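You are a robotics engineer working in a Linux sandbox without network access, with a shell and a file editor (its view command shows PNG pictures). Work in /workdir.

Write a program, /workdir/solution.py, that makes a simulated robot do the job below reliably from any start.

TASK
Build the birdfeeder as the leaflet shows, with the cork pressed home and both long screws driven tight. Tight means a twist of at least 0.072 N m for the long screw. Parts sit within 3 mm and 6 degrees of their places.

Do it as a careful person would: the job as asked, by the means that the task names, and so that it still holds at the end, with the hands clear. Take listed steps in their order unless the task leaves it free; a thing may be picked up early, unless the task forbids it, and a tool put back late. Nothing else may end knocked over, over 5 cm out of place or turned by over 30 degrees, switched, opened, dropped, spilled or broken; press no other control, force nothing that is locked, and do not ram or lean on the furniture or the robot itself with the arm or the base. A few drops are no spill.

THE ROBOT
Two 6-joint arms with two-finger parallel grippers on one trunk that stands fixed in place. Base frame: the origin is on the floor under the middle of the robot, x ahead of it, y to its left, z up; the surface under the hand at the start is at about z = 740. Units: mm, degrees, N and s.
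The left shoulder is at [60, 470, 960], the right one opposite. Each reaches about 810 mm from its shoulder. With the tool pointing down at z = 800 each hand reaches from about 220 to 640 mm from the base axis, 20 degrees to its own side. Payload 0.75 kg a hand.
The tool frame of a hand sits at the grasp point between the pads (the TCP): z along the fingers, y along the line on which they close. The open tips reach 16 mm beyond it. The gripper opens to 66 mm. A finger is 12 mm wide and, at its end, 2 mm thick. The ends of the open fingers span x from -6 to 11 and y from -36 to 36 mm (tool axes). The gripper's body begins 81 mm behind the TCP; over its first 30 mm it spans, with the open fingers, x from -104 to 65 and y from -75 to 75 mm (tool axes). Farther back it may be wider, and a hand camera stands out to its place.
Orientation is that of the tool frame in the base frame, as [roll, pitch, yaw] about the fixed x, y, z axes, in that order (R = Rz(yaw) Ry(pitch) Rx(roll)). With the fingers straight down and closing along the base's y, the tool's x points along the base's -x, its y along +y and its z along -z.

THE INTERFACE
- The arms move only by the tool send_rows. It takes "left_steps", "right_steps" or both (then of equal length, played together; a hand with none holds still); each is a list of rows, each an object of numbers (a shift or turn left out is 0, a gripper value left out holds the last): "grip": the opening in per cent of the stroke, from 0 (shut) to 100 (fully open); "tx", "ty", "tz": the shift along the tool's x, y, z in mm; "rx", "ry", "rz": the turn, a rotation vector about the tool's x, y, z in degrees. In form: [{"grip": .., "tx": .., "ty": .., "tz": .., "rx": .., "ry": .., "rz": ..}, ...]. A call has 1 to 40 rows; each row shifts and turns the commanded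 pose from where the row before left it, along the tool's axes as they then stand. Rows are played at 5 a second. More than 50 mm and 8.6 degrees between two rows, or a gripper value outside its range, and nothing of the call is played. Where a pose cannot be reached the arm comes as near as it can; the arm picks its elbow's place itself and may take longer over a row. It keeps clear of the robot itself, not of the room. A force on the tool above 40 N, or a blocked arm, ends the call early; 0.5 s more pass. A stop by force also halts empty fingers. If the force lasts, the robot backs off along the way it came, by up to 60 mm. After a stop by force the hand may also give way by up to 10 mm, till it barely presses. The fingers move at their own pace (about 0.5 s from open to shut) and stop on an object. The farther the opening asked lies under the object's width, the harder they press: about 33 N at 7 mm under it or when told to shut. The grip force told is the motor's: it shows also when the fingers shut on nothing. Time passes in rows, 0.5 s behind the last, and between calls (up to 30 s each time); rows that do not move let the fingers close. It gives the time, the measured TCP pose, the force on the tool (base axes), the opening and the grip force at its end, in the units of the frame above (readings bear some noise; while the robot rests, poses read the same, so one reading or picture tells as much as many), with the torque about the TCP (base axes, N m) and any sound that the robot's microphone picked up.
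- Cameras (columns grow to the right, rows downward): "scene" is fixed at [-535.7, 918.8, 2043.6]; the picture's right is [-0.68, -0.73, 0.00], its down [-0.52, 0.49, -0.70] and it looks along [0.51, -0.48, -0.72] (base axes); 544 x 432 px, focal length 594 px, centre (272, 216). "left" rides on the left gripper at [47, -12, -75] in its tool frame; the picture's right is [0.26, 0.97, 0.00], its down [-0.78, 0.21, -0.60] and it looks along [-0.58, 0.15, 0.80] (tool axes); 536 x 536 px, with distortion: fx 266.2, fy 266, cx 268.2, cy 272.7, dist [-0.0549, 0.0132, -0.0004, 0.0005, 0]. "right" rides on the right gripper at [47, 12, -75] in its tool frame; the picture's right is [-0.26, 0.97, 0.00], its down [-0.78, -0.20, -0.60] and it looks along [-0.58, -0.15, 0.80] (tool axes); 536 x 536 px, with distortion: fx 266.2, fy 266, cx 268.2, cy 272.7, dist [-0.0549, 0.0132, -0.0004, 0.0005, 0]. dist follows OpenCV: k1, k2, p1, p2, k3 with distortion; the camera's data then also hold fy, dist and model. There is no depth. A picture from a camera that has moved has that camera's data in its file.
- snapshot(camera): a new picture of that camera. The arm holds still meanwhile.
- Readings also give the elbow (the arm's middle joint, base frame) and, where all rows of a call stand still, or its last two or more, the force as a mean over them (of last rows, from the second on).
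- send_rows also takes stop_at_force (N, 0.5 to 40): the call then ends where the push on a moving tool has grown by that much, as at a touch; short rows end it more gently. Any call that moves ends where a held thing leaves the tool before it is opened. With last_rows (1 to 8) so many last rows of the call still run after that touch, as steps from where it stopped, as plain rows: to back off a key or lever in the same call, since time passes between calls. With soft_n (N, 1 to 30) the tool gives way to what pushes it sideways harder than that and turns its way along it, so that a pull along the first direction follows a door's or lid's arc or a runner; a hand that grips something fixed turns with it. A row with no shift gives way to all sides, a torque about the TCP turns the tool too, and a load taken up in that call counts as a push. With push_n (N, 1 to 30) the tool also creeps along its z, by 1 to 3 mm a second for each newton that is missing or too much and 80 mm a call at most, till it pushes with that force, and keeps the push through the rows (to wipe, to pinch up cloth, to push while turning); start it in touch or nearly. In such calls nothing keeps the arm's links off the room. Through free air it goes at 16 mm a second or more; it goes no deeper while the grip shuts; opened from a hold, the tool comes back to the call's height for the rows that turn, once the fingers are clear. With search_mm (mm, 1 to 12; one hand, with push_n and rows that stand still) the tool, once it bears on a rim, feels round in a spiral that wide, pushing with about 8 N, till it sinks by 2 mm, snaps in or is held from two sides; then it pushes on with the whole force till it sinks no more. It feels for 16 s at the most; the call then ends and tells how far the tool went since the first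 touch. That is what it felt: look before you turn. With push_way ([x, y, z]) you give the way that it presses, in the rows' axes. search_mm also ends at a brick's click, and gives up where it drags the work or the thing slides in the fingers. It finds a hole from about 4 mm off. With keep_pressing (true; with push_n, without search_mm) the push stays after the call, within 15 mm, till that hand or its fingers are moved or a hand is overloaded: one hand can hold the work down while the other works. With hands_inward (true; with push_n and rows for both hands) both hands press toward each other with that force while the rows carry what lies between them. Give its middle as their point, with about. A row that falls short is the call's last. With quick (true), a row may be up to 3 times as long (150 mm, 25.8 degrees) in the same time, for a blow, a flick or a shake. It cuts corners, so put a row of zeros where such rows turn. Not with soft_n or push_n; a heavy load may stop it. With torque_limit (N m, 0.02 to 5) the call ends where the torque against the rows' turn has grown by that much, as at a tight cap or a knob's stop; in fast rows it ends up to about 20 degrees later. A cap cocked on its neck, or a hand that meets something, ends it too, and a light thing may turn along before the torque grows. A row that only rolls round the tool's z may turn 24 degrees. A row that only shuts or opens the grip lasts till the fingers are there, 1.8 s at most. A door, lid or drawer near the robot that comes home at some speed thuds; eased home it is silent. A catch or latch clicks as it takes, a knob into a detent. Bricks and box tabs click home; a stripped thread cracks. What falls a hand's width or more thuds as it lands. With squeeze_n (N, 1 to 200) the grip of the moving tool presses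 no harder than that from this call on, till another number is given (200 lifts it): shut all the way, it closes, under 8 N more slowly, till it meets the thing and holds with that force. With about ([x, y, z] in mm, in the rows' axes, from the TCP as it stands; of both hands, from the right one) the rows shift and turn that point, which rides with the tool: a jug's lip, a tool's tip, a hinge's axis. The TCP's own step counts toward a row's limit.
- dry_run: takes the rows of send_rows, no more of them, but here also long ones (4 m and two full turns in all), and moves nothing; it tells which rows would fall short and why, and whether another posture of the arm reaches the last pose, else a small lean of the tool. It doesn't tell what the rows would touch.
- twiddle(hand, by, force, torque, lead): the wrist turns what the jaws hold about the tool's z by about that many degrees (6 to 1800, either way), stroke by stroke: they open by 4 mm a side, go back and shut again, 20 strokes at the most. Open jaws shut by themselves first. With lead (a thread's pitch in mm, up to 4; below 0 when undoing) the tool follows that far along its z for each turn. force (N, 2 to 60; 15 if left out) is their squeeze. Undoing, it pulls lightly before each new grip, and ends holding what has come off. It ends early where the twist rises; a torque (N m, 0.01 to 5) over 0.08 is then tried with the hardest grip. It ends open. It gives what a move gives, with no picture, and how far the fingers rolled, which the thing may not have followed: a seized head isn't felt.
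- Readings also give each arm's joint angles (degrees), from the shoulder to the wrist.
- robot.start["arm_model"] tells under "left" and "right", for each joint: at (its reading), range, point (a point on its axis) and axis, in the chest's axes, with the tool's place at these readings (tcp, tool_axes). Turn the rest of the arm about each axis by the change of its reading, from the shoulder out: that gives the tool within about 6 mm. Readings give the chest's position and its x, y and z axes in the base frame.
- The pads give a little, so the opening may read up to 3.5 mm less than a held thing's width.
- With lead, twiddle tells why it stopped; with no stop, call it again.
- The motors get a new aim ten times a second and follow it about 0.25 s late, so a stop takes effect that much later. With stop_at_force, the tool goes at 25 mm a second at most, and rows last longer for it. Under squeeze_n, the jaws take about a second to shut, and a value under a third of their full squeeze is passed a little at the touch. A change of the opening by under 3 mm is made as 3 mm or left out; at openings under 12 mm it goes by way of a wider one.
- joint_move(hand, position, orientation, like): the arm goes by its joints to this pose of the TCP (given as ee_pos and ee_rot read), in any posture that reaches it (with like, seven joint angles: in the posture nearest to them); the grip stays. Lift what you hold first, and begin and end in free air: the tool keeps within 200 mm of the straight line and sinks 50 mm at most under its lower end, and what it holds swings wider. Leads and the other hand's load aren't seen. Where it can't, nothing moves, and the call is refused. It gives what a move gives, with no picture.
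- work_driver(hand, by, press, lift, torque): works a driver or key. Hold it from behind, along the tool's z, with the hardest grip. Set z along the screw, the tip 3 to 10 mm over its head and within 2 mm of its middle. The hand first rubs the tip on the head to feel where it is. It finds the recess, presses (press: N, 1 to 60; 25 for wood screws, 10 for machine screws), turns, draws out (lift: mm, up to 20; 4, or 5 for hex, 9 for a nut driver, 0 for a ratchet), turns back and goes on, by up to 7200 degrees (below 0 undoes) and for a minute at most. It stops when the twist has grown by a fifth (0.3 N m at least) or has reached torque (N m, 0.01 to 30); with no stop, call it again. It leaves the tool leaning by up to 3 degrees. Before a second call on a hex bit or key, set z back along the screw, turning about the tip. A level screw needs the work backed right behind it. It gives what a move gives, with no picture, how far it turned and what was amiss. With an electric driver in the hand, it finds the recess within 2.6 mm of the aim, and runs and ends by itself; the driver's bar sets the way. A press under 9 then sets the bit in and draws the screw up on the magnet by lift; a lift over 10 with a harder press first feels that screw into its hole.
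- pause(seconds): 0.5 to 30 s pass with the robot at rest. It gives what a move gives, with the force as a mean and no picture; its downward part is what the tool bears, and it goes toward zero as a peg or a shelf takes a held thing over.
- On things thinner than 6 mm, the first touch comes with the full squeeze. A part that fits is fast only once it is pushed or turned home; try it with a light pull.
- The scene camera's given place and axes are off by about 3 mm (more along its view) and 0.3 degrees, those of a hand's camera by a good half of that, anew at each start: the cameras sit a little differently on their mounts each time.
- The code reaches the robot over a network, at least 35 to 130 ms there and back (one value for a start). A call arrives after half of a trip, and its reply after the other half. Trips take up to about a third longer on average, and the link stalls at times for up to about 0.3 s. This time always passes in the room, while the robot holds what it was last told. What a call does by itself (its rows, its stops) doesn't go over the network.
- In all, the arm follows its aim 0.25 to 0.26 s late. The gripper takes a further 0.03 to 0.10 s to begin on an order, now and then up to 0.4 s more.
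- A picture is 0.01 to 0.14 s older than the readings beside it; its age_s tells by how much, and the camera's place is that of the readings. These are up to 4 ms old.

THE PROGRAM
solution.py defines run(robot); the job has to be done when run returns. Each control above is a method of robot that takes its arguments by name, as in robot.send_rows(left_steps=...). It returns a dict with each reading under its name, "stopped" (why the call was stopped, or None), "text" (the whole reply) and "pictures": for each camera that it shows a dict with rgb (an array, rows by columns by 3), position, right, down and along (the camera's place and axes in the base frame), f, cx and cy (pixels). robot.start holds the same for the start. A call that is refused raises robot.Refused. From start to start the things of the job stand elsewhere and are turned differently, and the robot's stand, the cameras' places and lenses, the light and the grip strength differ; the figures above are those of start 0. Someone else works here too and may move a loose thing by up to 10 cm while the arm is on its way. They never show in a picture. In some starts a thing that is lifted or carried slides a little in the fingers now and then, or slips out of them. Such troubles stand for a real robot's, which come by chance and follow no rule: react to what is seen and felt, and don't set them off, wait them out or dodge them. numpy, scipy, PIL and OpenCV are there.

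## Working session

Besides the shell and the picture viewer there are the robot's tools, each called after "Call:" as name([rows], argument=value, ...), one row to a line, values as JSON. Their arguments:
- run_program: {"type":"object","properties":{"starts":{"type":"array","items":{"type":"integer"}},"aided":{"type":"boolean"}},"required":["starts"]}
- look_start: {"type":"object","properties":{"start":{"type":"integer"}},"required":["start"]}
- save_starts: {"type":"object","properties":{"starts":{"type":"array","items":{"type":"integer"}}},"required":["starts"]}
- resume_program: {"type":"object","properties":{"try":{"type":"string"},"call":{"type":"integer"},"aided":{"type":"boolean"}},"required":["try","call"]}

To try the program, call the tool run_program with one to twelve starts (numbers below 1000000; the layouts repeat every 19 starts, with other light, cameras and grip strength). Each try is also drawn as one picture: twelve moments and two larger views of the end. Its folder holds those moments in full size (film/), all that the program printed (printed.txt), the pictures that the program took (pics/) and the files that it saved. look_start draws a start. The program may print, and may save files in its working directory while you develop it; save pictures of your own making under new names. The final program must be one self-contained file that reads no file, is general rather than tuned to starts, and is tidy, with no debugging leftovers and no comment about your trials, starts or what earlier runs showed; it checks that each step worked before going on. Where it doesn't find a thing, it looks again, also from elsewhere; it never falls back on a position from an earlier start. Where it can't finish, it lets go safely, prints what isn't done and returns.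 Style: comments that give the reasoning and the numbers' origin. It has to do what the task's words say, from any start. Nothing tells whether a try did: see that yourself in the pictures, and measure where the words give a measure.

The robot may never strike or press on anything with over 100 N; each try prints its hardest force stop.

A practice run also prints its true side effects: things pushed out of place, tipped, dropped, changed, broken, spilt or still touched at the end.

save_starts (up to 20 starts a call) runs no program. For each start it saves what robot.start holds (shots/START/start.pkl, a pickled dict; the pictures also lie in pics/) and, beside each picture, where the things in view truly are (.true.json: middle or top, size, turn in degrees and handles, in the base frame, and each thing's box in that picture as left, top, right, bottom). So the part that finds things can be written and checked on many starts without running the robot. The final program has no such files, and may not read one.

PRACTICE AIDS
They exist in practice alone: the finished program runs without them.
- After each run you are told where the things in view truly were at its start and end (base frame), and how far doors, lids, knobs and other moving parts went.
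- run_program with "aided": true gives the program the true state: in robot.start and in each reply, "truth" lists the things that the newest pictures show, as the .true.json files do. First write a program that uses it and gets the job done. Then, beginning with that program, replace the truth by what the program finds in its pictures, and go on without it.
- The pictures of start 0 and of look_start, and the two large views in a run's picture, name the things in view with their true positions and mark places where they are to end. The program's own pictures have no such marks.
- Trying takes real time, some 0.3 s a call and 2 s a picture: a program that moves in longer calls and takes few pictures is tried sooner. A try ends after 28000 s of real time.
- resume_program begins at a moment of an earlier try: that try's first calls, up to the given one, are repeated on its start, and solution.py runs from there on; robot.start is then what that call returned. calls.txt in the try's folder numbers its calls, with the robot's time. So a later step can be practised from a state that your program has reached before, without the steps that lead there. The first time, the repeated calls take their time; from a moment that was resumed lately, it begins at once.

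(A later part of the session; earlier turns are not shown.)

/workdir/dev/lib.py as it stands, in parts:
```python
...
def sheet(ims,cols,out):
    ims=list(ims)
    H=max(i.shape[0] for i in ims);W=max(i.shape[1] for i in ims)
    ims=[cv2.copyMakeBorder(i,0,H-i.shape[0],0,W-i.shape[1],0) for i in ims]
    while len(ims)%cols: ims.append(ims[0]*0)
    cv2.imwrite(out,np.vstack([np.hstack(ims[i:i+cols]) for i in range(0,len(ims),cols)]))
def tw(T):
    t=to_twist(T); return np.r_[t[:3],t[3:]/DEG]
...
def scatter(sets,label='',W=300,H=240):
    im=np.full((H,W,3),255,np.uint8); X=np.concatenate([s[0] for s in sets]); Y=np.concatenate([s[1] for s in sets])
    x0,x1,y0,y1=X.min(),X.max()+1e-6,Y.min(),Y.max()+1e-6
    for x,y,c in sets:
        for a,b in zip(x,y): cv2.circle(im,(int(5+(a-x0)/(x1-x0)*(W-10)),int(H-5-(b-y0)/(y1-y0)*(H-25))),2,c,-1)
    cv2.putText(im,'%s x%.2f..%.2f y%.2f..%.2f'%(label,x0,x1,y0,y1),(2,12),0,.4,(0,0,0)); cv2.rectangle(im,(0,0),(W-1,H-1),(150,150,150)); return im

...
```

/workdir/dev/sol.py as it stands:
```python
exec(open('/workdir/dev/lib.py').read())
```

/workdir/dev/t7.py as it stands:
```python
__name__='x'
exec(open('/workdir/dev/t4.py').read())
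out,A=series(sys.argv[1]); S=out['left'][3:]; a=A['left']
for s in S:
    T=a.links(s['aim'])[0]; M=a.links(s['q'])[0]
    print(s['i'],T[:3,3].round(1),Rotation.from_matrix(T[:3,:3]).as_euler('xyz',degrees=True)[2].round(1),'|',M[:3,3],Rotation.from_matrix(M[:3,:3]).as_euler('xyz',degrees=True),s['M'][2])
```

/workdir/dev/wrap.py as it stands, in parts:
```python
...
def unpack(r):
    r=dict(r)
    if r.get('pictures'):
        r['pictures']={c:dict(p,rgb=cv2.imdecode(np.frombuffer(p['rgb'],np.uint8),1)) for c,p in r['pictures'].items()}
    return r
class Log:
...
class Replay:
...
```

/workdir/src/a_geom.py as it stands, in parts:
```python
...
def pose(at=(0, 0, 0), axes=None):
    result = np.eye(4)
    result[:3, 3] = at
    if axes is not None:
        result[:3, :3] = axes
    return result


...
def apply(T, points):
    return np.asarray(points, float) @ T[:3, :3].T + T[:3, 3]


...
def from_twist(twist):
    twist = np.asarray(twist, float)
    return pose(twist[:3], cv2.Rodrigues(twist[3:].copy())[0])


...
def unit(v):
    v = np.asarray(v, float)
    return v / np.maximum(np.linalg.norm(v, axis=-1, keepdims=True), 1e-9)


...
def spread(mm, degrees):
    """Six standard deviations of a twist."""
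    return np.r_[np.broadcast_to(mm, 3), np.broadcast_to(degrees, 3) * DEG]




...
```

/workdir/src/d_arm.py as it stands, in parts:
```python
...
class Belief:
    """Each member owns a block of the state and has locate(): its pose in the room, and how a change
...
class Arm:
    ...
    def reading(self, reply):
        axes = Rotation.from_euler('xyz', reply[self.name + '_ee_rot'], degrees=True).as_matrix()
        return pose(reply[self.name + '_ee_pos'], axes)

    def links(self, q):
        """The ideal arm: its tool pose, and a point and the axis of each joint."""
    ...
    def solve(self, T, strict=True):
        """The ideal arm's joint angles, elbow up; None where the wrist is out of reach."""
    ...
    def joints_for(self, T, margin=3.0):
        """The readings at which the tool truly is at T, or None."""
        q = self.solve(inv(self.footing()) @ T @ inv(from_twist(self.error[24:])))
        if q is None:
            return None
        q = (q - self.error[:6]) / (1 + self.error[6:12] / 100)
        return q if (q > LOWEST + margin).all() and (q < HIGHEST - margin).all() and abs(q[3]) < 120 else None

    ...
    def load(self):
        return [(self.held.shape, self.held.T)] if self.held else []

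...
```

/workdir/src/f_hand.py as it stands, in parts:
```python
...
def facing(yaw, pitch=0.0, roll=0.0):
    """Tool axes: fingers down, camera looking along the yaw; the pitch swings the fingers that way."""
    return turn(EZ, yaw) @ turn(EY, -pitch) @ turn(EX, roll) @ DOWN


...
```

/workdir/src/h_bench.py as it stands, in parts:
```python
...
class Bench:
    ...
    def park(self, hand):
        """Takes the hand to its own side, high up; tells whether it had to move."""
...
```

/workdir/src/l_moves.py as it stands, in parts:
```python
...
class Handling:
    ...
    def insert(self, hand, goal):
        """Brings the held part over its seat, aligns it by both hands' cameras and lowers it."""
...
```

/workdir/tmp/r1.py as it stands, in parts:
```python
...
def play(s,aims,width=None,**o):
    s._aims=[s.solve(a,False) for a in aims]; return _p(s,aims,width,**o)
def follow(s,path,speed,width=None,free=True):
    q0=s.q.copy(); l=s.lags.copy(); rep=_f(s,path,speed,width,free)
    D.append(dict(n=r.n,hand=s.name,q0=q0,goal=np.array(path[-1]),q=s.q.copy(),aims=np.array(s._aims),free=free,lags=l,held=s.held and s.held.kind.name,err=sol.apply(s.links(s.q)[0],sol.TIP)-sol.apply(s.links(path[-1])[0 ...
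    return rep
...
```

```bash
cd /workdir && cat > solution.py <<'E'
import sys
sys.path.insert(0,'/workdir/dev')
from sol import *
import sol, wrap as W
def run(robot):
    robot=W.Log(robot); b=Bench(robot); h=b.left; b.park(b.right); b.unseen=[]; rng=np.random.default_rng(0); out=[]
    B=np.array([0.27,0.65,-0.5,0.2,0.22,0.4])
    def alt(a): return np.array(a)*(-1.)**np.arange(len(a))
    V=[alt(np.linspace(3,1,10)),np.repeat(alt(np.linspace(1.8,.6,8)),2),alt([2.5]*9+[1.2]),alt(np.linspace(4,.8,16)),alt(np.linspace(2,.8,16))]
    for k,T in enumerate([pose((335,40,900),facing(90,-20)),pose((340,100,880),facing(0,0))]):
        q0=h.joints_for(T); h.follow([q0],FAST); sag=h.lag(q0,0)
        for v,seq in enumerate(V):
            for i in range(8):
                goal=h.joints_for(T@from_twist(rng.standard_normal(6)*spread(1.2,.3))); qa=goal+sag; qb=h.q.copy()
                h.play([h.links(qa+a*B)[0] for a in seq]+[h.links(qa)[0]])
                out.append((k,v,qb,goal,qa,h.q.copy()))
    pickle.dump(out,open('d.pk','wb'))
E
cat > tmp/d1.py <<'E'
exec(open('/workdir/dev/sv.py').read())
run=glob.glob('/workdir/runs/'+sys.argv[1]+'*')[0]; out=pickle.load(open(run+'/d.pk','rb')); h=Bench(Replay(run)).left
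for k,v in sorted({o[:2] for o in out}):
    O=[o for o in out if o[:2]==(k,v)]; d=np.array([o[5]-o[3] for o in O]); e=np.array([tw(inv(h.links(o[3])[0])@h.links(o[5])[0]) for o in O]); w=np.array([o[3]-o[2] for o in O])
    print(k,v,'mean',d.mean(0),'sd',d.std(0,ddof=1),'cart sd',e.std(0,ddof=1),'slope',np.array([np.polyfit(w[:,j],d[:,j],1)[0] for j in range(6)]))
E
```

```text
(no output)
```

Call:
run_program(starts=[20], aided=true)

```text
start 20: the program ran to its end; ended at 301 s after 85 calls; force stops 0; side effects: none; picture: runs/014_start20/film.png
truly, at the start (base frame, mm): feeder base middle [467.0, 62.0, 754.0], turned 90.0 degrees; seed wedge middle [246.0, 108.0, 756.0], turned -82.0 degrees; feeder gable middle [495.0, 433.0, 790.0], turned -121.0 degrees; clear pane middle [460.0, 265.0, 782.0], turned -90.0 degrees; feeder perch middle [261.0, 302.0, 746.0], turned -89.0 degrees; feeder gable middle [364.0, 489.0, 790.0], turned -107.0 degrees; clear pane middle [520.0, 265.0, 782.0], turned -90.0 degrees; feeder perch middle [390.0, 337.0, 746.0], turned -88.0 degrees; green feeder roof middle [312.0, -206.0, 761.0], turned -90.0 degrees; feeder hanger middle [444.0, -233.0, 771.0], turned -96.0 degrees; filler cork middle [489.0, -102.0, 752.0], turned 147.0 degrees; long screw middle [530.0, -160.0, 812.0], turned -90.0 degrees; long screw middle [530.0, -210.0, 812.0], turned -90.0 degrees; electric cross screwdriver middle [529.0, -333.0, 899.0], turned -90.0 degrees; cross screwdriver middle [530.0, -416.0, 841.0], turned -90.0 degrees; leaflet middle [749.0, 279.0, 873.0], turned -100.0 degrees
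truly, at the end (base frame, mm): feeder base middle [467.0, 62.0, 754.0], turned 90.0 degrees; seed wedge middle [246.0, 108.0, 756.0], turned -82.0 degrees; feeder gable middle [495.0, 433.0, 790.0], turned -121.0 degrees; clear pane middle [460.0, 265.0, 782.0], turned -90.0 degrees; feeder perch middle [261.0, 302.0, 746.0], turned -89.0 degrees; feeder gable middle [364.0, 489.0, 790.0], turned -107.0 degrees; clear pane middle [520.0, 265.0, 782.0], turned -90.0 degrees; feeder perch middle [390.0, 337.0, 746.0], turned -88.0 degrees; green feeder roof middle [312.0, -206.0, 761.0], turned -90.0 degrees; feeder hanger middle [444.0, -233.0, 771.0], turned -96.0 degrees; filler cork middle [489.0, -102.0, 752.0], turned 147.0 degrees; long screw middle [530.0, -160.0, 812.0], turned -90.0 degrees; long screw middle [530.0, -210.0, 812.0], turned -90.0 degrees; cross screwdriver middle [530.0, -416.0, 841.0], turned -90.0 degrees; electric cross screwdriver middle [529.0, -333.0, 899.0], turned -90.0 degrees; leaflet middle [749.0, 279.0, 873.0], turned -100.0 degrees
```

```bash
cd /workdir && python tmp/d1.py 014
```

```text
0 0 mean [ 0.28 -0.48  0.59 -0.32 -0.06  0.11] sd [0.15 0.18 0.17 0.15 0.22 0.18] cart sd [0.98 1.11 1.17 0.18 0.12 0.08] slope [-0.03 -0.12 -0.11 -0.03  0.25  0.02]
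0 1 mean [ 0.25 -0.47  0.52 -0.36 -0.18  0.15] sd [0.12 0.11 0.22 0.2  0.24 0.3 ] cart sd [0.96 1.   0.96 0.13 0.19 0.21] slope [-0.03 -0.11 -0.1  -0.02 -0.31 -0.18]
0 2 mean [ 0.3  -0.51  0.69 -0.35 -0.19  0.13] sd [0.08 0.19 0.31 0.13 0.19 0.14] cart sd [1.11 1.05 0.93 0.11 0.15 0.11] slope [ 0.01  0.18  0.18 -0.17 -0.13 -0.04]
0 3 mean [ 0.39 -0.5   0.37 -0.47 -0.05  0.3 ] sd [0.17 0.16 0.13 0.1  0.21 0.14] cart sd [0.5  1.52 1.24 0.21 0.22 0.19] slope [-0.24 -0.23 -0.14 -0.06  0.02 -0.02]
0 4 mean [ 0.34 -0.54  0.59 -0.4  -0.05  0.25] sd [0.15 0.13 0.21 0.15 0.15 0.15] cart sd [1.33 0.86 0.87 0.08 0.17 0.14] slope [-0.34  0.02  0.22 -0.05  0.18 -0.04]
1 0 mean [ 0.2  -0.39  0.46 -0.21  0.06  0.27] sd [0.08 0.09 0.2  0.06 0.08 0.15] cart sd [0.49 0.99 0.65 0.1  0.07 0.12] slope [-0.12 -0.13  0.29 -0.11 -0.03 -0.25]
1 1 mean [ 0.17 -0.44  0.4  -0.14  0.07  0.21] sd [0.07 0.12 0.22 0.11 0.24 0.17] cart sd [1.05 1.1  0.54 0.23 0.16 0.15] slope [ 0.06 -0.15 -0.04 -0.04  0.12 -0.05]
1 2 mean [ 0.18 -0.42  0.37 -0.15  0.05  0.28] sd [0.11 0.24 0.36 0.14 0.19 0.21] cart sd [1.27 1.35 0.82 0.21 0.12 0.1 ] slope [-0.26  0.02  0.07 -0.18 -0.1  -0.19]
1 3 mean [ 0.26 -0.46  0.27 -0.22  0.31  0.29] sd [0.12 0.21 0.2  0.07 0.16 0.07] cart sd [1.53 0.74 1.28 0.19 0.19 0.17] slope [-0.18  0.24  0.22 -0.28 -0.24  0.06]
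1 4 mean [ 0.17 -0.41  0.3  -0.19  0.16  0.25] sd [0.05 0.13 0.13 0.07 0.13 0.11] cart sd [0.52 0.62 1.41 0.18 0.08 0.13] slope [-0.14 -0.1   0.07  0.11  0.02  0.06]
```

```bash
cd /workdir && cat dev/t4.py; ls runs; for r in 009 010 011; do ls runs/${r}*/ | head -8 | tr '\n' ' '; echo; done; python dev/t7.py 011_start1 2>&1 | head -70 | cut -c1-150
```

```text
exec(open('/workdir/dev/lib.py').read()); exec(open('/workdir/dev/wrap.py').read())
def series(run):
    L=load(run); B=Belief(); st=unpack(L[0][2]); A={n:Arm(B,n,st) for n in ('left','right')}
    aim={}; out={'left':[],'right':[]}; q={n:A[n].q for n in A}; t=0
    for i,(n,k,r) in enumerate(L[1:],1):
        if 'left_ee_pos' not in r: continue
        cm={h:[] for h in A}
        if n=='joint_move': aim[k['hand']]=pose(k['position'],Rotation.from_euler('xyz',k['orientation'],degrees=True).as_matrix())
        for h in A:
            for row in k.get(h+'_steps',[]):
                aim[h]=aim[h]@from_twist([row.get(a,0)*(DEG if a[0]=='r' else 1) for a in ('tx','ty','tz','rx','ry','rz')]); cm[h].append(A[h].solve(aim[h],False))
            qn=A[h].solve(A[h].reading(r),False)
            if h in aim: out[h].append(dict(i=i,n=n,q0=q[h],q=qn,cmd=np.array(cm[h]),aim=A[h].solve(aim[h],False),t0=t,t=r['t'],F=r[h+'_force'],M=r[h+'_wrist_torque']))
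            q[h]=qn
        t=r['t']
    return out,A
if __name__=='__main__':
  out,A=series(sys.argv[1])
  for s in out['left'][:62]:
    if len(s['cmd']): print(s['i'],len(s['cmd']),'%.1f'%(s['t']-s['t0']-0.2*len(s['cmd'])),'dq',s['q']-s['q0'],'hold lag',s['cmd'][-2]-s['q'],'end lag',s['aim']-s['q'])
    else: print(s['i'],s['n'],'dq',s['q']-s['q0'],'end lag',s['aim']-s['q'])
002_start1
003_start0
004_start5
005_start6
005_start9
006_start5
007_start6
008_start9
009_start1
010_start1
011_start1
012_start19
012_start20
012_start21
012_start22
012_start23
012_start24
012_start25
012_start26
012_start27
012_start28
013_start20
014_start20
calls.txt film film.png log.pk pics printed.txt rec.pkl solution.py 
calls.txt film film.png log.pk pics printed.txt solution.py 
calls.txt film film.png log.pk pics printed.txt solution.py 
Traceback (most recent call last):
  File "/workdir/dev/t7.py", line 3, in <module>
    out,A=series(sys.argv[1]); S=out['left'][3:]; a=A['left']
          ~~~~~~^^^^^^^^^^^^^
  File "<string>", line 3, in series
  File "<string>", line 30, in load
FileNotFoundError: [Errno 2] No such file or directory: '011_start1/log.pk'
```

```bash
cd /workdir && tail -25 runs/011_start1/solution.py; tail -22 runs/010_start1/solution.py;  python dev/t7.py runs/011_start1 2>&1 | head -75 | cut -c1-150
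```

```text
exec(open('/workdir/dev/lib.py').read())
exec(open('/workdir/dev/wrap.py').read())
def run(robot):
    r=Log(robot); b=Bench(r); h=b.left
    h.follow([h.joints_for(pose((350,60,900),facing(-30)))],FAST)
    h.resume()
    for key,big,small,n in (('rz',2,0.1,30),('tz',20,0.25,30),('ty',10,0.25,24)):
        h.send([{key:big/4}]*4)
        for k in range(n): h.send([{key:small}])
    for k in range(8): h.send([{}])
    for k in range(6):
        h.send([{'rz':2}]*2); h.send([{'rz':-2}]*2)
    for k in range(6):
        h.send([{'tz':-5}]*4); h.send([{'tz':5}]*4)
    print(r.n,r.real,time.time()-r.t0,r.last['t'])
def run(robot):
    r=Log(robot); b=Bench(r); h=b.left
    h.follow([h.joints_for(pose((350,60,900),facing(-30)))],FAST)
    h.resume()
    q=h.solve(h.aim)
    # joint-space staircase of the aim: every joint moves one way
    d=np.array([0.04,0.05,0.07,0.05,-0.1,0.08])
    h.play([h.links(q+d*k*5)[0] for k in range(1,6)]); q=q+25*d
    for k in range(40):
        q=q+d; h.play([h.links(q)[0]])
    for k in range(20):
        q=q+4*d; h.play([h.links(q)[0]])
    for k in range(30):
        q=q-2*d; h.play([h.links(q)[0]])
    for k in range(6):
        h.play([h.links(q+d*j*8)[0] for j in range(1,6)])
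        h.play([h.links(q+d*j*8)[0] for j in range(4,-1,-1)])
    for k in range(4):
        h.play([h.links(q+d*j*8)[0] for j in range(1,6)])
        aim=h.links(q)[0]
        b.call('joint_move', hand='left', position=aim[:3, 3].tolist(), like=np.insert(q, 2, 0).tolist(), orientation=Rotation.from_matrix(aim[:3, :3]).as_euler('xyz', degrees=True).tolist()); h.aim=aim
    print(r.n,r.real,time.time()-r.t0,r.last['t'])
4 [352.   57.5 912.3] 148.0 | [351.   61.2 897.8] [179.6  -0.2 148.5] 0.1
5 [352.   57.5 912.3] 147.9 | [351.   61.2 897.8] [179.6  -0.2 148.5] 0.11
6 [352.   57.5 912.3] 147.8 | [351.   61.2 897.9] [179.6  -0.2 148.5] 0.13
7 [352.   57.5 912.3] 147.7 | [350.7  60.1 897.2] [179.9  -0.1 147.8] 0.03
8 [352.   57.5 912.3] 147.6 | [350.2  60.3 897.3] [179.9  -0.2 147.9] 0.04
9 [352.   57.5 912.3] 147.5 | [350.2  60.3 897.3] [179.9  -0.2 147.7] 0.12
10 [352.   57.5 912.3] 147.4 | [350.2  60.4 897.4] [179.9  -0.2 147.7] 0.09
11 [352.   57.5 912.3] 147.3 | [350.2  60.4 897.5] [179.9  -0.2 147.6] 0.13
12 [352.   57.5 912.3] 147.2 | [349.9  60.7 897.4] [179.9  -0.3 147.6] 0.1
13 [352.   57.5 912.3] 147.1 | [349.6  61.1 897.5] [179.8  -0.4 147.5] 0.12
14 [352.   57.5 912.3] 147.0 | [349.7  61.1 897.6] [179.8  -0.4 147.5] 0.12
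15 [352.   57.5 912.3] 146.9 | [349.7  61.  897.7] [179.8  -0.4 147.5] 0.18
16 [352.   57.5 912.3] 146.8 | [349.7  61.  897.8] [179.8  -0.4 147.5] 0.16
17 [352.   57.5 912.3] 146.7 | [349.7  61.  897.9] [179.9  -0.4 146.8] 0.14
18 [352.   57.5 912.3] 146.6 | [349.6  61.  897.9] [179.9  -0.4 146.8] 0.14
19 [352.   57.5 912.3] 146.5 | [349.6  61.  897.9] [179.9  -0.3 146.8] 0.13
20 [352.   57.5 912.3] 146.4 | [349.7  61.  898. ] [179.9  -0.3 146.8] 0.1
21 [352.   57.5 912.3] 146.3 | [349.7  61.  898.1] [179.9  -0.3 146.6] 0.12
22 [352.   57.5 912.3] 146.2 | [349.7  60.9 898.1] [179.9  -0.3 146.6] 0.08
23 [352.   57.5 912.3] 146.1 | [349.7  60.9 898.2] [179.9  -0.3 146.5] 0.1
24 [352.   57.5 912.3] 146.0 | [349.7  61.  898.3] [179.8  -0.3 146.3] 0.11
25 [352.   57.5 912.3] 145.9 | [349.7  60.9 898.4] [179.8  -0.3 146.3] 0.13
26 [352.   57.5 912.3] 145.8 | [349.6  61.1 898.7] [179.8  -0.4 146.1] 0.11
27 [352.   57.5 912.3] 145.7 | [349.6  61.1 898.8] [179.8  -0.4 146.1] 0.09
28 [352.   57.5 912.3] 145.6 | [349.6  61.1 898.9] [179.8  -0.3 145.9] 0.13
29 [352.   57.5 912.3] 145.5 | [349.7  61.1 898.9] [179.8  -0.3 145.9] 0.12
30 [352.   57.5 912.3] 145.4 | [349.7  61.  898.9] [179.8  -0.3 145.9] 0.12
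31 [352.   57.5 912.3] 145.3 | [349.7  61.  899. ] [179.8  -0.3 145.8] 0.1
32 [352.   57.5 912.3] 145.2 | [349.7  61.  899. ] [179.8  -0.3 145.8] 0.09
33 [352.   57.5 912.3] 145.1 | [349.7  61.  899.1] [179.8  -0.3 145.6] 0.11
34 [352.   57.5 912.3] 145.0 | [349.7  61.  899.1] [179.8  -0.3 145.5] 0.16
35 [352.4  57.1 892.3] 145.0 | [351.4  58.5 887.7] [-179.8    0.7  145.4] 0.11
36 [352.4  57.1 892.1] 145.0 | [351.5  58.7 885.9] [-179.8    0.6  145.4] 0.07
37 [352.4  57.1 891.8] 145.0 | [351.4  58.8 885.7] [-179.8    0.6  145.4] 0.1
38 [352.4  57.1 891.6] 145.0 | [351.4  58.8 885.5] [-179.8    0.6  145.4] 0.02
39 [352.4  57.1 891.3] 145.0 | [351.3  58.9 885.4] [-179.9    0.6  145.4] 0.11
40 [352.4  57.1 891.1] 145.0 | [351.3  58.8 885.5] [-179.8    0.6  145.4] 0.07
41 [352.4  57.1 890.8] 145.0 | [351.3  58.9 885.3] [-179.9    0.5  145.4] 0.11
42 [352.4  57.1 890.6] 145.0 | [351.3  58.8 885.2] [-179.9    0.6  145.4] 0.1
43 [352.4  57.1 890.3] 145.0 | [351.3  58.9 885. ] [-179.9    0.5  145.4] 0.1
44 [352.4  57.  890.1] 145.0 | [351.2  58.9 884.7] [-179.9    0.5  145.4] 0.11
45 [352.4  57.  889.8] 145.0 | [351.3  58.7 884.6] [-179.8    0.6  145.4] 0.08
46 [352.4  57.  889.6] 145.0 | [351.3  58.8 884.4] [-179.9    0.6  145.4] 0.08
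47 [352.4  57.  889.3] 145.0 | [351.2  58.8 884.2] [-179.9    0.5  145.3] 0.08
48 [352.4  57.  889.1] 145.0 | [351.3  58.8 884.3] [-179.9    0.6  145.3] 0.08
49 [352.4  57.  888.8] 145.0 | [351.2  58.9 884.1] [-179.9    0.6  145.3] 0.1
50 [352.4  57.  888.6] 145.0 | [351.2  59.  883.9] [-179.9    0.5  145.3] 0.06
51 [352.4  57.  888.3] 145.0 | [351.1  59.1 883.8] [-179.9    0.5  145.3] 0.08
52 [352.4  57.  888.1] 145.0 | [351.   59.  883.4] [-179.9    0.5  145.3] 0.04
53 [352.4  57.  887.8] 145.0 | [351.1  59.2 882.1] [-179.9    0.4  145.3] 0.09
54 [352.5  57.  887.6] 145.0 | [351.1  59.3 882. ] [-179.9    0.4  145.3] 0.09
55 [352.5  57.  887.3] 145.0 | [351.1  59.3 881.9] [-179.9    0.4  145.3] 0.09
56 [352.5  57.  887.1] 145.0 | [351.1  59.3 881.8] [-179.9    0.4  145.3] 0.07
57 [352.5  57.  886.8] 145.0 | [351.5  58.8 881.7] [-179.9    0.6  145.3] 0.04
58 [352.5  57.  886.6] 145.0 | [351.5  58.6 881.6] [-179.9    0.6  145.3] 0.07
59 [352.5  57.  886.3] 145.0 | [351.5  58.7 881.4] [-179.9    0.6  145.3] 0.1
60 [352.5  57.  886.1] 145.0 | [351.4  58.8 881.3] [-179.9    0.6  145.3] 0.09
61 [352.5  57.  885.8] 145.0 | [351.4  58.9 881.1] [-179.9    0.5  145.3] 0.11
62 [352.5  56.9 885.6] 145.0 | [351.7  58.5 880.9] [-179.9    0.6  145.3] 0.09
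63 [352.5  56.9 885.3] 145.0 | [351.7  58.6 880.8] [-179.9    0.6  145.3] 0.09
64 [352.5  56.9 885.1] 145.0 | [351.6  58.7 880.6] [-179.9    0.6  145.3] 0.07
65 [352.5  56.9 884.8] 145.0 | [351.6  58.7 880.5] [-179.9    0.6  145.3] 0.07
66 [358.2  65.1 884.7] 145.0 | [355.2  65.2 875.5] [180.    0.2 145. ] 0.1
67 [358.4  65.3 884.7] 145.0 | [355.1  65.4 875.1] [180.    0.2 145. ] 0.12
68 [358.5  65.5 884.7] 145.0 | [355.1  65.5 875. ] [180.    0.1 145. ] 0.07
69 [358.7  65.7 884.7] 145.0 | [355.1  65.6 875. ] [179.9   0.1 145.1] 0.11
70 [358.8  65.9 884.7] 145.0 | [354.8  65.8 874.9] [179.9   0.1 145.1] 0.09
71 [359.   66.1 884.7] 145.0 | [354.8  65.9 874.8] [179.9   0.1 145.1] 0.08
72 [359.1  66.3 884.7] 145.0 | [354.4  66.5 873.8] [179.9   0.  145. ] 0.07
73 [359.2  66.6 884.7] 145.0 | [354.5  66.7 873.8] [179.9   0.  145. ] 0.1
74 [359.4  66.8 884.7] 145.0 | [354.6  66.8 873.8] [179.9   0.  145. ] 0.13
75 [359.5  67.  884.7] 145.0 | [354.6  66.9 873.8] [179.9   0.  145. ] 0.09
76 [359.7  67.2 884.7] 145.0 | [354.9  67.1 873.7] [179.9   0.  145. ] 0.11
77 [359.8  67.4 884.7] 145.0 | [354.9  67.2 873.6] [179.9   0.  145. ] 0.12
78 [360.   67.6 884.7] 145.0 | [355.1  67.4 873.6] [179.9   0.  145. ] 0.12
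```

```bash
cd /workdir && python dev/t7.py runs/011_start1 2>&1 | tail -38 | cut -c1-110; python dev/t4.py runs/010_start1 | sed -n 4,50p | cut -c1-60,100-170; sed -n 1,12p runs/014_start20/calls.txt | cut -c1-200
```

```text
85 [361.   69.  884.7] 145.0 | [355.8  68.4 873.8] [179.9  -0.1 145. ] 0.08
86 [361.1  69.2 884.7] 145.0 | [355.7  68.5 873.7] [179.9  -0.1 145. ] 0.12
87 [361.2  69.4 884.7] 145.0 | [355.7  68.7 873.6] [179.9  -0.1 145. ] 0.1
88 [361.4  69.6 884.7] 145.0 | [356.   68.9 873.6] [179.9  -0.1 145. ] 0.1
89 [361.5  69.8 884.7] 145.0 | [356.4  69.2 873.7] [179.9  -0.1 145. ] 0.08
90 [361.7  70.  884.7] 145.0 | [356.6  69.5 873.7] [179.9  -0.1 145. ] 0.09
91 [361.7  70.  884.7] 145.0 | [356.7  69.6 873.7] [179.9  -0.1 145. ] 0.12
92 [361.7  70.  884.7] 145.0 | [356.7  69.7 873.7] [179.9  -0.1 145. ] 0.1
93 [361.7  70.  884.7] 145.0 | [356.7  69.6 873.6] [179.9  -0.1 145. ] 0.14
94 [361.7  70.  884.7] 145.0 | [356.8  69.7 873.6] [179.9  -0.1 145. ] 0.09
95 [361.7  70.  884.7] 145.0 | [356.8  69.8 873.6] [179.9  -0.1 145. ] 0.07
96 [361.7  70.  884.7] 145.0 | [356.8  69.8 873.6] [179.9  -0.1 145. ] 0.03
97 [361.7  70.  884.7] 145.0 | [356.8  69.9 873.6] [179.9  -0.1 145. ] 0.08
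98 [361.7  70.  884.7] 145.0 | [356.9  70.  873.6] [179.9  -0.1 145. ] 0.11
99 [361.7  70.  884.7] 141.0 | [356.8  70.3 872.5] [179.9   0.  140.9] 0.1
100 [361.7  70.  884.7] 145.0 | [356.8  70.4 872.5] [179.9   0.  144.5] -0.07
101 [361.7  70.  884.7] 141.0 | [356.8  70.5 872.5] [179.9   0.  141.1] 0.06
102 [361.7  70.  884.7] 145.0 | [356.8  70.6 872.5] [179.9   0.  144.4] -0.07
103 [361.7  70.  884.7] 141.0 | [356.9  70.7 872.5] [179.9   0.  141. ] 0.09
104 [361.7  70.  884.7] 145.0 | [356.9  70.8 872.5] [179.9   0.  144.6] -0.09
105 [361.7  70.  884.7] 141.0 | [356.8  70.9 872.4] [179.9   0.  141. ] 0.13
106 [361.7  70.  884.7] 145.0 | [356.8  71.  872.4] [179.9   0.  144.3] -0.08
107 [361.7  70.  884.7] 141.0 | [356.8  71.1 872.4] [179.9  -0.1 141. ] 0.09
108 [361.7  70.  884.7] 145.0 | [356.9  71.1 872.5] [179.9   0.  144.5] -0.04
109 [361.7  70.  884.7] 141.0 | [356.9  71.2 872.5] [179.9   0.  141.1] 0.09
110 [361.7  70.  884.7] 145.0 | [357.   71.2 872.6] [179.9   0.  144.3] -0.07
111 [361.4  70.5 904.7] 145.0 | [355.   73.6 883.3] [179.5  -1.1 144.4] -0.09
112 [361.7  70.  884.7] 145.0 | [358.4  69.5 879.8] [-179.9    0.8  144.4] -0.07
113 [361.4  70.5 904.7] 145.0 | [354.7  74.4 883.2] [179.5  -1.1 144.4] -0.1
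114 [361.7  70.  884.7] 145.0 | [358.7  69.3 881.2] [-179.8    0.9  144.4] -0.12
115 [361.4  70.5 904.7] 145.0 | [355.1  74.2 884.2] [179.6  -1.1 144.4] -0.11
116 [361.7  70.  884.7] 145.0 | [358.7  70.  880.6] [-179.8    0.8  144.4] -0.05
117 [361.4  70.5 904.7] 145.0 | [355.1  74.6 883.8] [179.6  -1.1 144.4] -0.12
118 [361.7  70.  884.7] 145.0 | [358.7  69.6 881.2] [-179.8    0.9  144.4] -0.1
119 [361.4  70.5 904.7] 145.0 | [355.7  73.5 885.2] [179.6  -0.9 144.5] -0.05
120 [361.7  70.  884.7] 145.0 | [358.6  69.9 881. ] [-179.8    0.9  144.5] -0.12
121 [361.4  70.5 904.7] 145.0 | [355.1  74.9 883.9] [179.6  -1.1 144.5] -0.09
122 [361.7  70.  884.7] 145.0 | [359.2  69.2 881.6] [-179.8    1.   144.5] -0.07
4 5 0.6 dq [ 0.7   0.16  1.84  1.1  -3.07  1.96] hold lag [  lag [ 0.37 -0.35 -0.38  0.21  0.2   0.17]
1 0.9 s joint_move
2 6.3 s send_rows
3 7.1 s joint_move
4 13.4 s send_rows
5 16.3 s send_rows
6 19.1 s send_rows
7 22.0 s send_rows
8 24.8 s send_rows
9 27.7 s send_rows
10 30.5 s send_rows
11 33.3 s send_rows
12 36.1 s send_rowsTraceback (most recent call last):
  File "/workdir/dev/t4.py", line 20, in <module>
    if len(s['cmd']): print(s['i'],len(s['cmd']),'%.1f'%(s['t']-s['t0']-0.2*len(s['cmd'])),'dq',s['q']-s['q0'],'hold lag',s['cmd'][-2]-s['q'],'end lag',s['aim']-s['q'])
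                                                                                                                          ~~~~~~~~^^^^
IndexError: index -2 is out of bounds for axis 0 with size 1
```

```bash
cd /workdir && cat > dev/lagfit.py <<'E'
exec(open('/workdir/dev/sv.py').read())
def moves(run):
    L=load(run); B=Belief(); st=unpack(L[0][2]); A={n:Arm(B,n,st) for n in ('left','right')}
    aim={}; q={n:A[n].q for n in A}; out=[]
    for i,(n,k,r) in enumerate(L[1:],1):
        if 'left_ee_pos' not in r: continue
        if n=='joint_move': aim[k['hand']]=pose(k['position'],Rotation.from_euler('xyz',k['orientation'],degrees=True).as_matrix())
        for h in A:
            cm=[]
            if h in aim:
                for row in k.get(h+'_steps',[]):
                    aim[h]=aim[h]@from_twist([row.get(a,0)*(DEG if a[0]=='r' else 1) for a in ('tx','ty','tz','rx','ry','rz')]); cm.append(A[h].solve(aim[h],False))
            qn=A[h].solve(A[h].reading(r),False)
            if len(cm)>4 and np.abs(cm[-2]-cm[-3]).max()<1e-6: out.append(dict(run=run,i=i,h=h,q0=q[h],q=qn,cm=np.array(cm),w=r[h+'_grip_width'],tau=torque(A[h],qn),F=r[h+'_force']))
            if r['stopped'] or any(a in k for a in ('push_n','soft_n','by')): aim.pop(h,None)
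            q[h]=qn
    return out
def torque(h,q):
    T, points, axes = h.links(q)
    weights = [((points[1] + points[2]) / 2, 0.8, 2), ((points[2] + points[3]) / 2, 0.6, 3), (apply(T, (0, 0, -120)), 0.9, 6)]
    t = np.zeros(6)
    for at, mass, joints in weights:
        arm = at - points[:joints]; t[:joints] += 9.81e-3 * mass * (axes[:joints, 1] * arm[:, 0] - axes[:joints, 0] * arm[:, 1])
    return t
if __name__=='__main__':
  M=[m for run in sorted(glob.glob('/workdir/runs/012*'))+['/workdir/runs/013_start20'] for m in moves(run)]
  pickle.dump(M,open('/workdir/tmp/M.pk','wb'))
  ims=[]
  for j in range(6):
    S=[m for m in M if abs(m['q'][j]-m['q0'][j])>3 and m['w']>60]
    def way(m):
        d=np.diff(m['cm'][:-3,j]); return np.sign(d[-3:].sum())
    y=np.array([m['cm'][-2,j]-m['q'][j] for m in S]); w=np.array([way(m) for m in S]); t=np.array([m['tau'][j] for m in S]); side=np.array([1 if m['h']=='left' else -1 for m in S])
    X=np.c_[np.ones(len(S)),t,w,w*abs(t),side]; c=np.linalg.lstsq(X,y,rcond=None)[0]; e=y-X@c
    print(j,len(S),c,'sd %.2f'%e.std())
    key=[m['run'][-6:]+m['h'][0] for m in S]; ks=sorted(set(key)); key=np.array(key)
    print('   band by arm',np.array([(e*w)[key==k].mean() for k in ks])); print('   offs by arm',np.array([e[key==k].mean() for k in ks]))
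    ims.append(scatter([(t[w>0] if j not in(0,5) else np.array([m['q'][j] for m in S])[w>0],y[w>0],(0,0,255)),(t[w<0] if j not in (0,5) else np.array([m['q'][j] for m in S])[w<0],y[w<0],(255,0,0))],f'q{j+1}',450,300))
  sheet(ims,3,'/workdir/tmp/a.png')
E
python dev/lagfit.py
```

```text
0 170 [ 0.02 -0.    0.28  0.   -0.  ] sd 0.13
   band by arm [-0.01 -0.08  0.02 -0.12  0.06  0.11 -0.04  0.01  0.06  0.03 -0.01  0.02 -0.06  0.    0.01  0.08  0.05 -0.02  0.    0.01]
   offs by arm [-0.12  0.1   0.01  0.05  0.03 -0.11  0.02  0.01 -0.   -0.01  0.04 -0.07 -0.06  0.05  0.03  0.04 -0.01 -0.01  0.01 -0.07]
1 183 [-0.1  -0.15  0.08  0.09  0.  ] sd 0.18
   band by arm [ 0.02 -0.08 -0.03 -0.05  0.   -0.12  0.07 -0.08  0.03 -0.07  0.02 -0.03 -0.03  0.02  0.16  0.11  0.03 -0.01  0.05  0.09]
   offs by arm [ 0.01 -0.03 -0.    0.02 -0.01 -0.03 -0.15  0.08  0.14  0.    0.05 -0.01 -0.09  0.01 -0.   -0.1   0.08  0.09 -0.03 -0.06]
2 186 [ 0.05 -0.18  0.32  0.04  0.01] sd 0.30
   band by arm [ 0.07 -0.11  0.03 -0.17  0.06 -0.08  0.    0.04  0.02  0.04 -0.01 -0.04 -0.14  0.04  0.22  0.14 -0.06 -0.04  0.05  0.22]
   offs by arm [-0.13  0.01 -0.02 -0.04  0.04 -0.01  0.2  -0.2  -0.11  0.11 -0.08  0.2   0.12 -0.04  0.16  0.06 -0.05 -0.11 -0.08  0.09]
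3 149 [ 0.02 -0.91  0.11 -0.04  0.02] sd 0.13
   band by arm [-0.13  0.02  0.   -0.01 -0.02 -0.03 -0.02 -0.05  0.05  0.19 -0.02  0.1  -0.07 -0.07  0.04  0.08 -0.03 -0.02  0.04 -0.02]
   offs by arm [ 0.03  0.05  0.03 -0.04 -0.03  0.04 -0.05 -0.03 -0.03 -0.07 -0.13  0.06  0.    0.05  0.05 -0.03  0.04  0.02  0.07  0.04]
4 172 [-0.01 -0.25  0.08  0.14 -0.  ] sd 0.23
   band by arm [-0.14  0.04 -0.03  0.09  0.06  0.05  0.01  0.05  0.03 -0.02  0.02 -0.17  0.01 -0.    0.04 -0.03 -0.09  0.07 -0.17  0.21]
   offs by arm [-0.03  0.02  0.01  0.   -0.01  0.09  0.02  0.1   0.07 -0.12  0.02 -0.18 -0.08  0.05 -0.07  0.04 -0.02  0.04  0.08 -0.13]
5 189 [ 0.01  0.    0.31 -0.   -0.02] sd 0.19
   band by arm [ 0.17 -0.03 -0.02  0.05 -0.06 -0.11 -0.02 -0.08 -0.1   0.08 -0.03  0.08  0.06 -0.16 -0.03  0.2  -0.05 -0.08  0.1  -0.  ]
   offs by arm [-0.09  0.02 -0.03  0.09  0.07 -0.04  0.01  0.01  0.03  0.02  0.11 -0.08 -0.03  0.02 -0.01 -0.04  0.05 -0.04 -0.08 -0.13]
```

View /workdir/tmp/a.png

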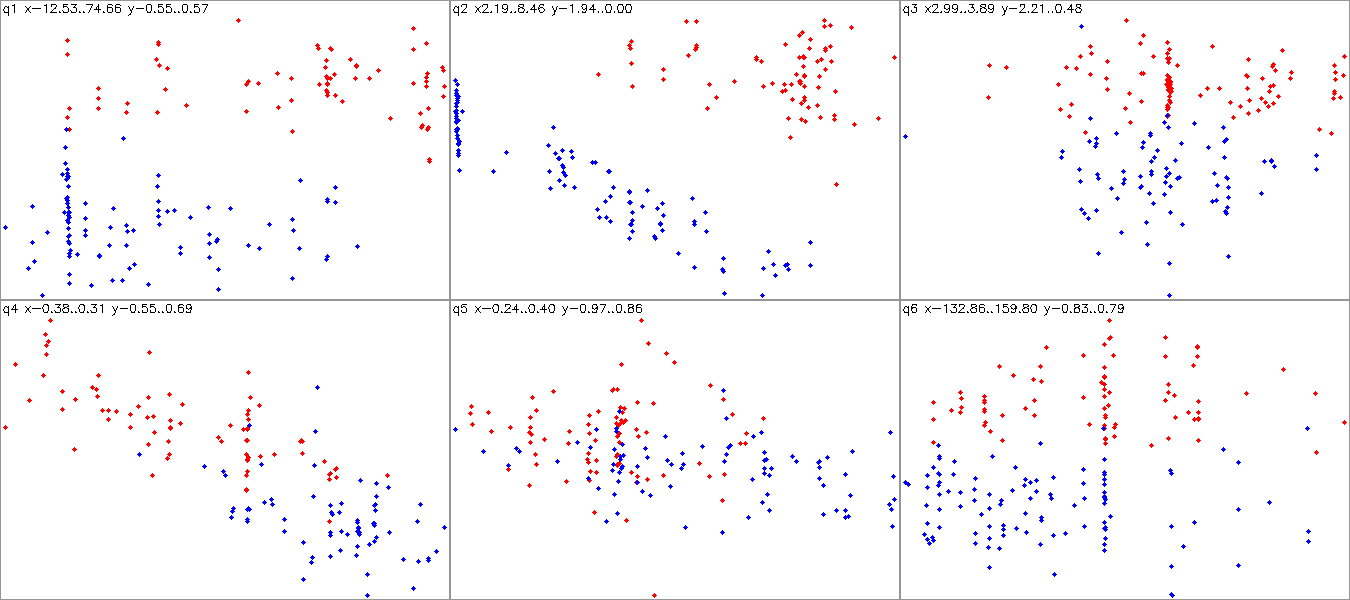

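```bash
cd /workdir && cat > tmp/l2.py <<'E'
exec(open('/workdir/dev/sv.py').read())
from scipy.optimize import minimize
M=pickle.load(open('/workdir/tmp/M.pk','rb')); b=Bench(Replay('/workdir/runs/013_start20'))
def way(m):
    w=np.zeros(6)
    c=m['cm'][:-3]
    for a,b_ in zip(c,c[1:]): w=np.clip(w+(b_-a)/.15,-1,1)
    return w
S=[m for m in M if (np.abs(m['q']-m['q0'])>1.5).sum()>=5 and m['w']>60 and (np.abs(way(m))>.9).all()]; print(len(S))
def Jac(m):
    h=getattr(b,m['h']); T,p,a=h.links(m['q']); return np.r_[np.cross(a,T[:3,3]-p).T*DEG,a.T]
Y=np.array([m['cm'][-2]-m['q'] for m in S]); Wy=np.array([way(m) for m in S]); Tq=np.array([m['tau'] for m in S]); J=np.array([Jac(m) for m in S]); Ji=np.linalg.inv(J)
last=np.array([m['cm'][-4]-m['cm'][-5] for m in S])
E=np.zeros_like(Y)
for j in range(6):
    X=np.c_[Tq[:,j],Wy[:,j],Wy[:,j]*abs(Tq[:,j])*(j==1)]; c=np.linalg.lstsq(X,Y[:,j],rcond=None)[0]; E[:,j]=Y[:,j]-X@c; print(j,c)
print(E.std(0)); print(np.corrcoef(E.T)); C=np.einsum('nij,nj->ni',J,E); print('cart',C.std(0))
def nll(p):
    p=np.exp(p); Sg=np.diag(p[:6]**2)+Ji@np.diag(np.r_[[p[6]]*3,[p[7]]*3]**2)@Ji.transpose(0,2,1)
    return .5*(np.einsum('ni,nij,nj->',E,np.linalg.inv(Sg),E)+np.linalg.slogdet(Sg)[1].sum())
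r=minimize(nll,np.log([.1]*6+[.5,.1])); print(np.exp(r.x),r.fun)
L=np.einsum('nij,nj->ni',J,last); print('last step',np.median(np.linalg.norm(L[:,:3],axis=1)),np.median(np.linalg.norm(L[:,3:],axis=1)))
print('along last', (C[:,:3]*unit(L[:,:3])).sum(1).mean(),(C[:,3:]*unit(L[:,3:])).sum(1).mean())
ims=[scatter([(C[:,a],C[:,b_],(0,0,255))],f'{a}{b_}',400,300) for a,b_ in((0,1),(0,2),(3,4))]+[scatter([(E[:,a],E[:,b_],(0,0,255))],f'q{a+1}{b_+1}',400,300) for a,b_ in((1,2),(2,4),(0,5))]
sheet(ims,3,'/workdir/tmp/a.png')
E
python tmp/l2.py
```

```text
169
0 [0.   0.28 0.  ]
1 [-0.16  0.12  0.09]
2 [-0.17  0.43  0.  ]
3 [-0.8   0.12  0.  ]
4 [-0.31  0.11  0.  ]
5 [-0.    0.32  0.  ]
[0.13 0.18 0.28 0.13 0.21 0.19]
[[ 1.   -0.07  0.01 -0.45 -0.04  0.55]
 [-0.07  1.   -0.72 -0.03  0.29 -0.14]
 [ 0.01 -0.72  1.    0.11 -0.64  0.01]
 [-0.45 -0.03  0.11  1.   -0.02 -0.42]
 [-0.04  0.29 -0.64 -0.02  1.    0.08]
 [ 0.55 -0.14  0.01 -0.42  0.08  1.  ]]
cart [0.79 0.82 1.04 0.12 0.16 0.15]
[0.06 0.09 0.07 0.07 0.12 0.11 0.64 0.09] -1430.6769706608766
last step 2.213069827112925 0.44975150419321874
along last 0.09158361229008521 0.004651663605078952
```

```bash
cd /workdir && python dev/ov.py 013 44,48,51,58 750
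```

```text
(no output)
```

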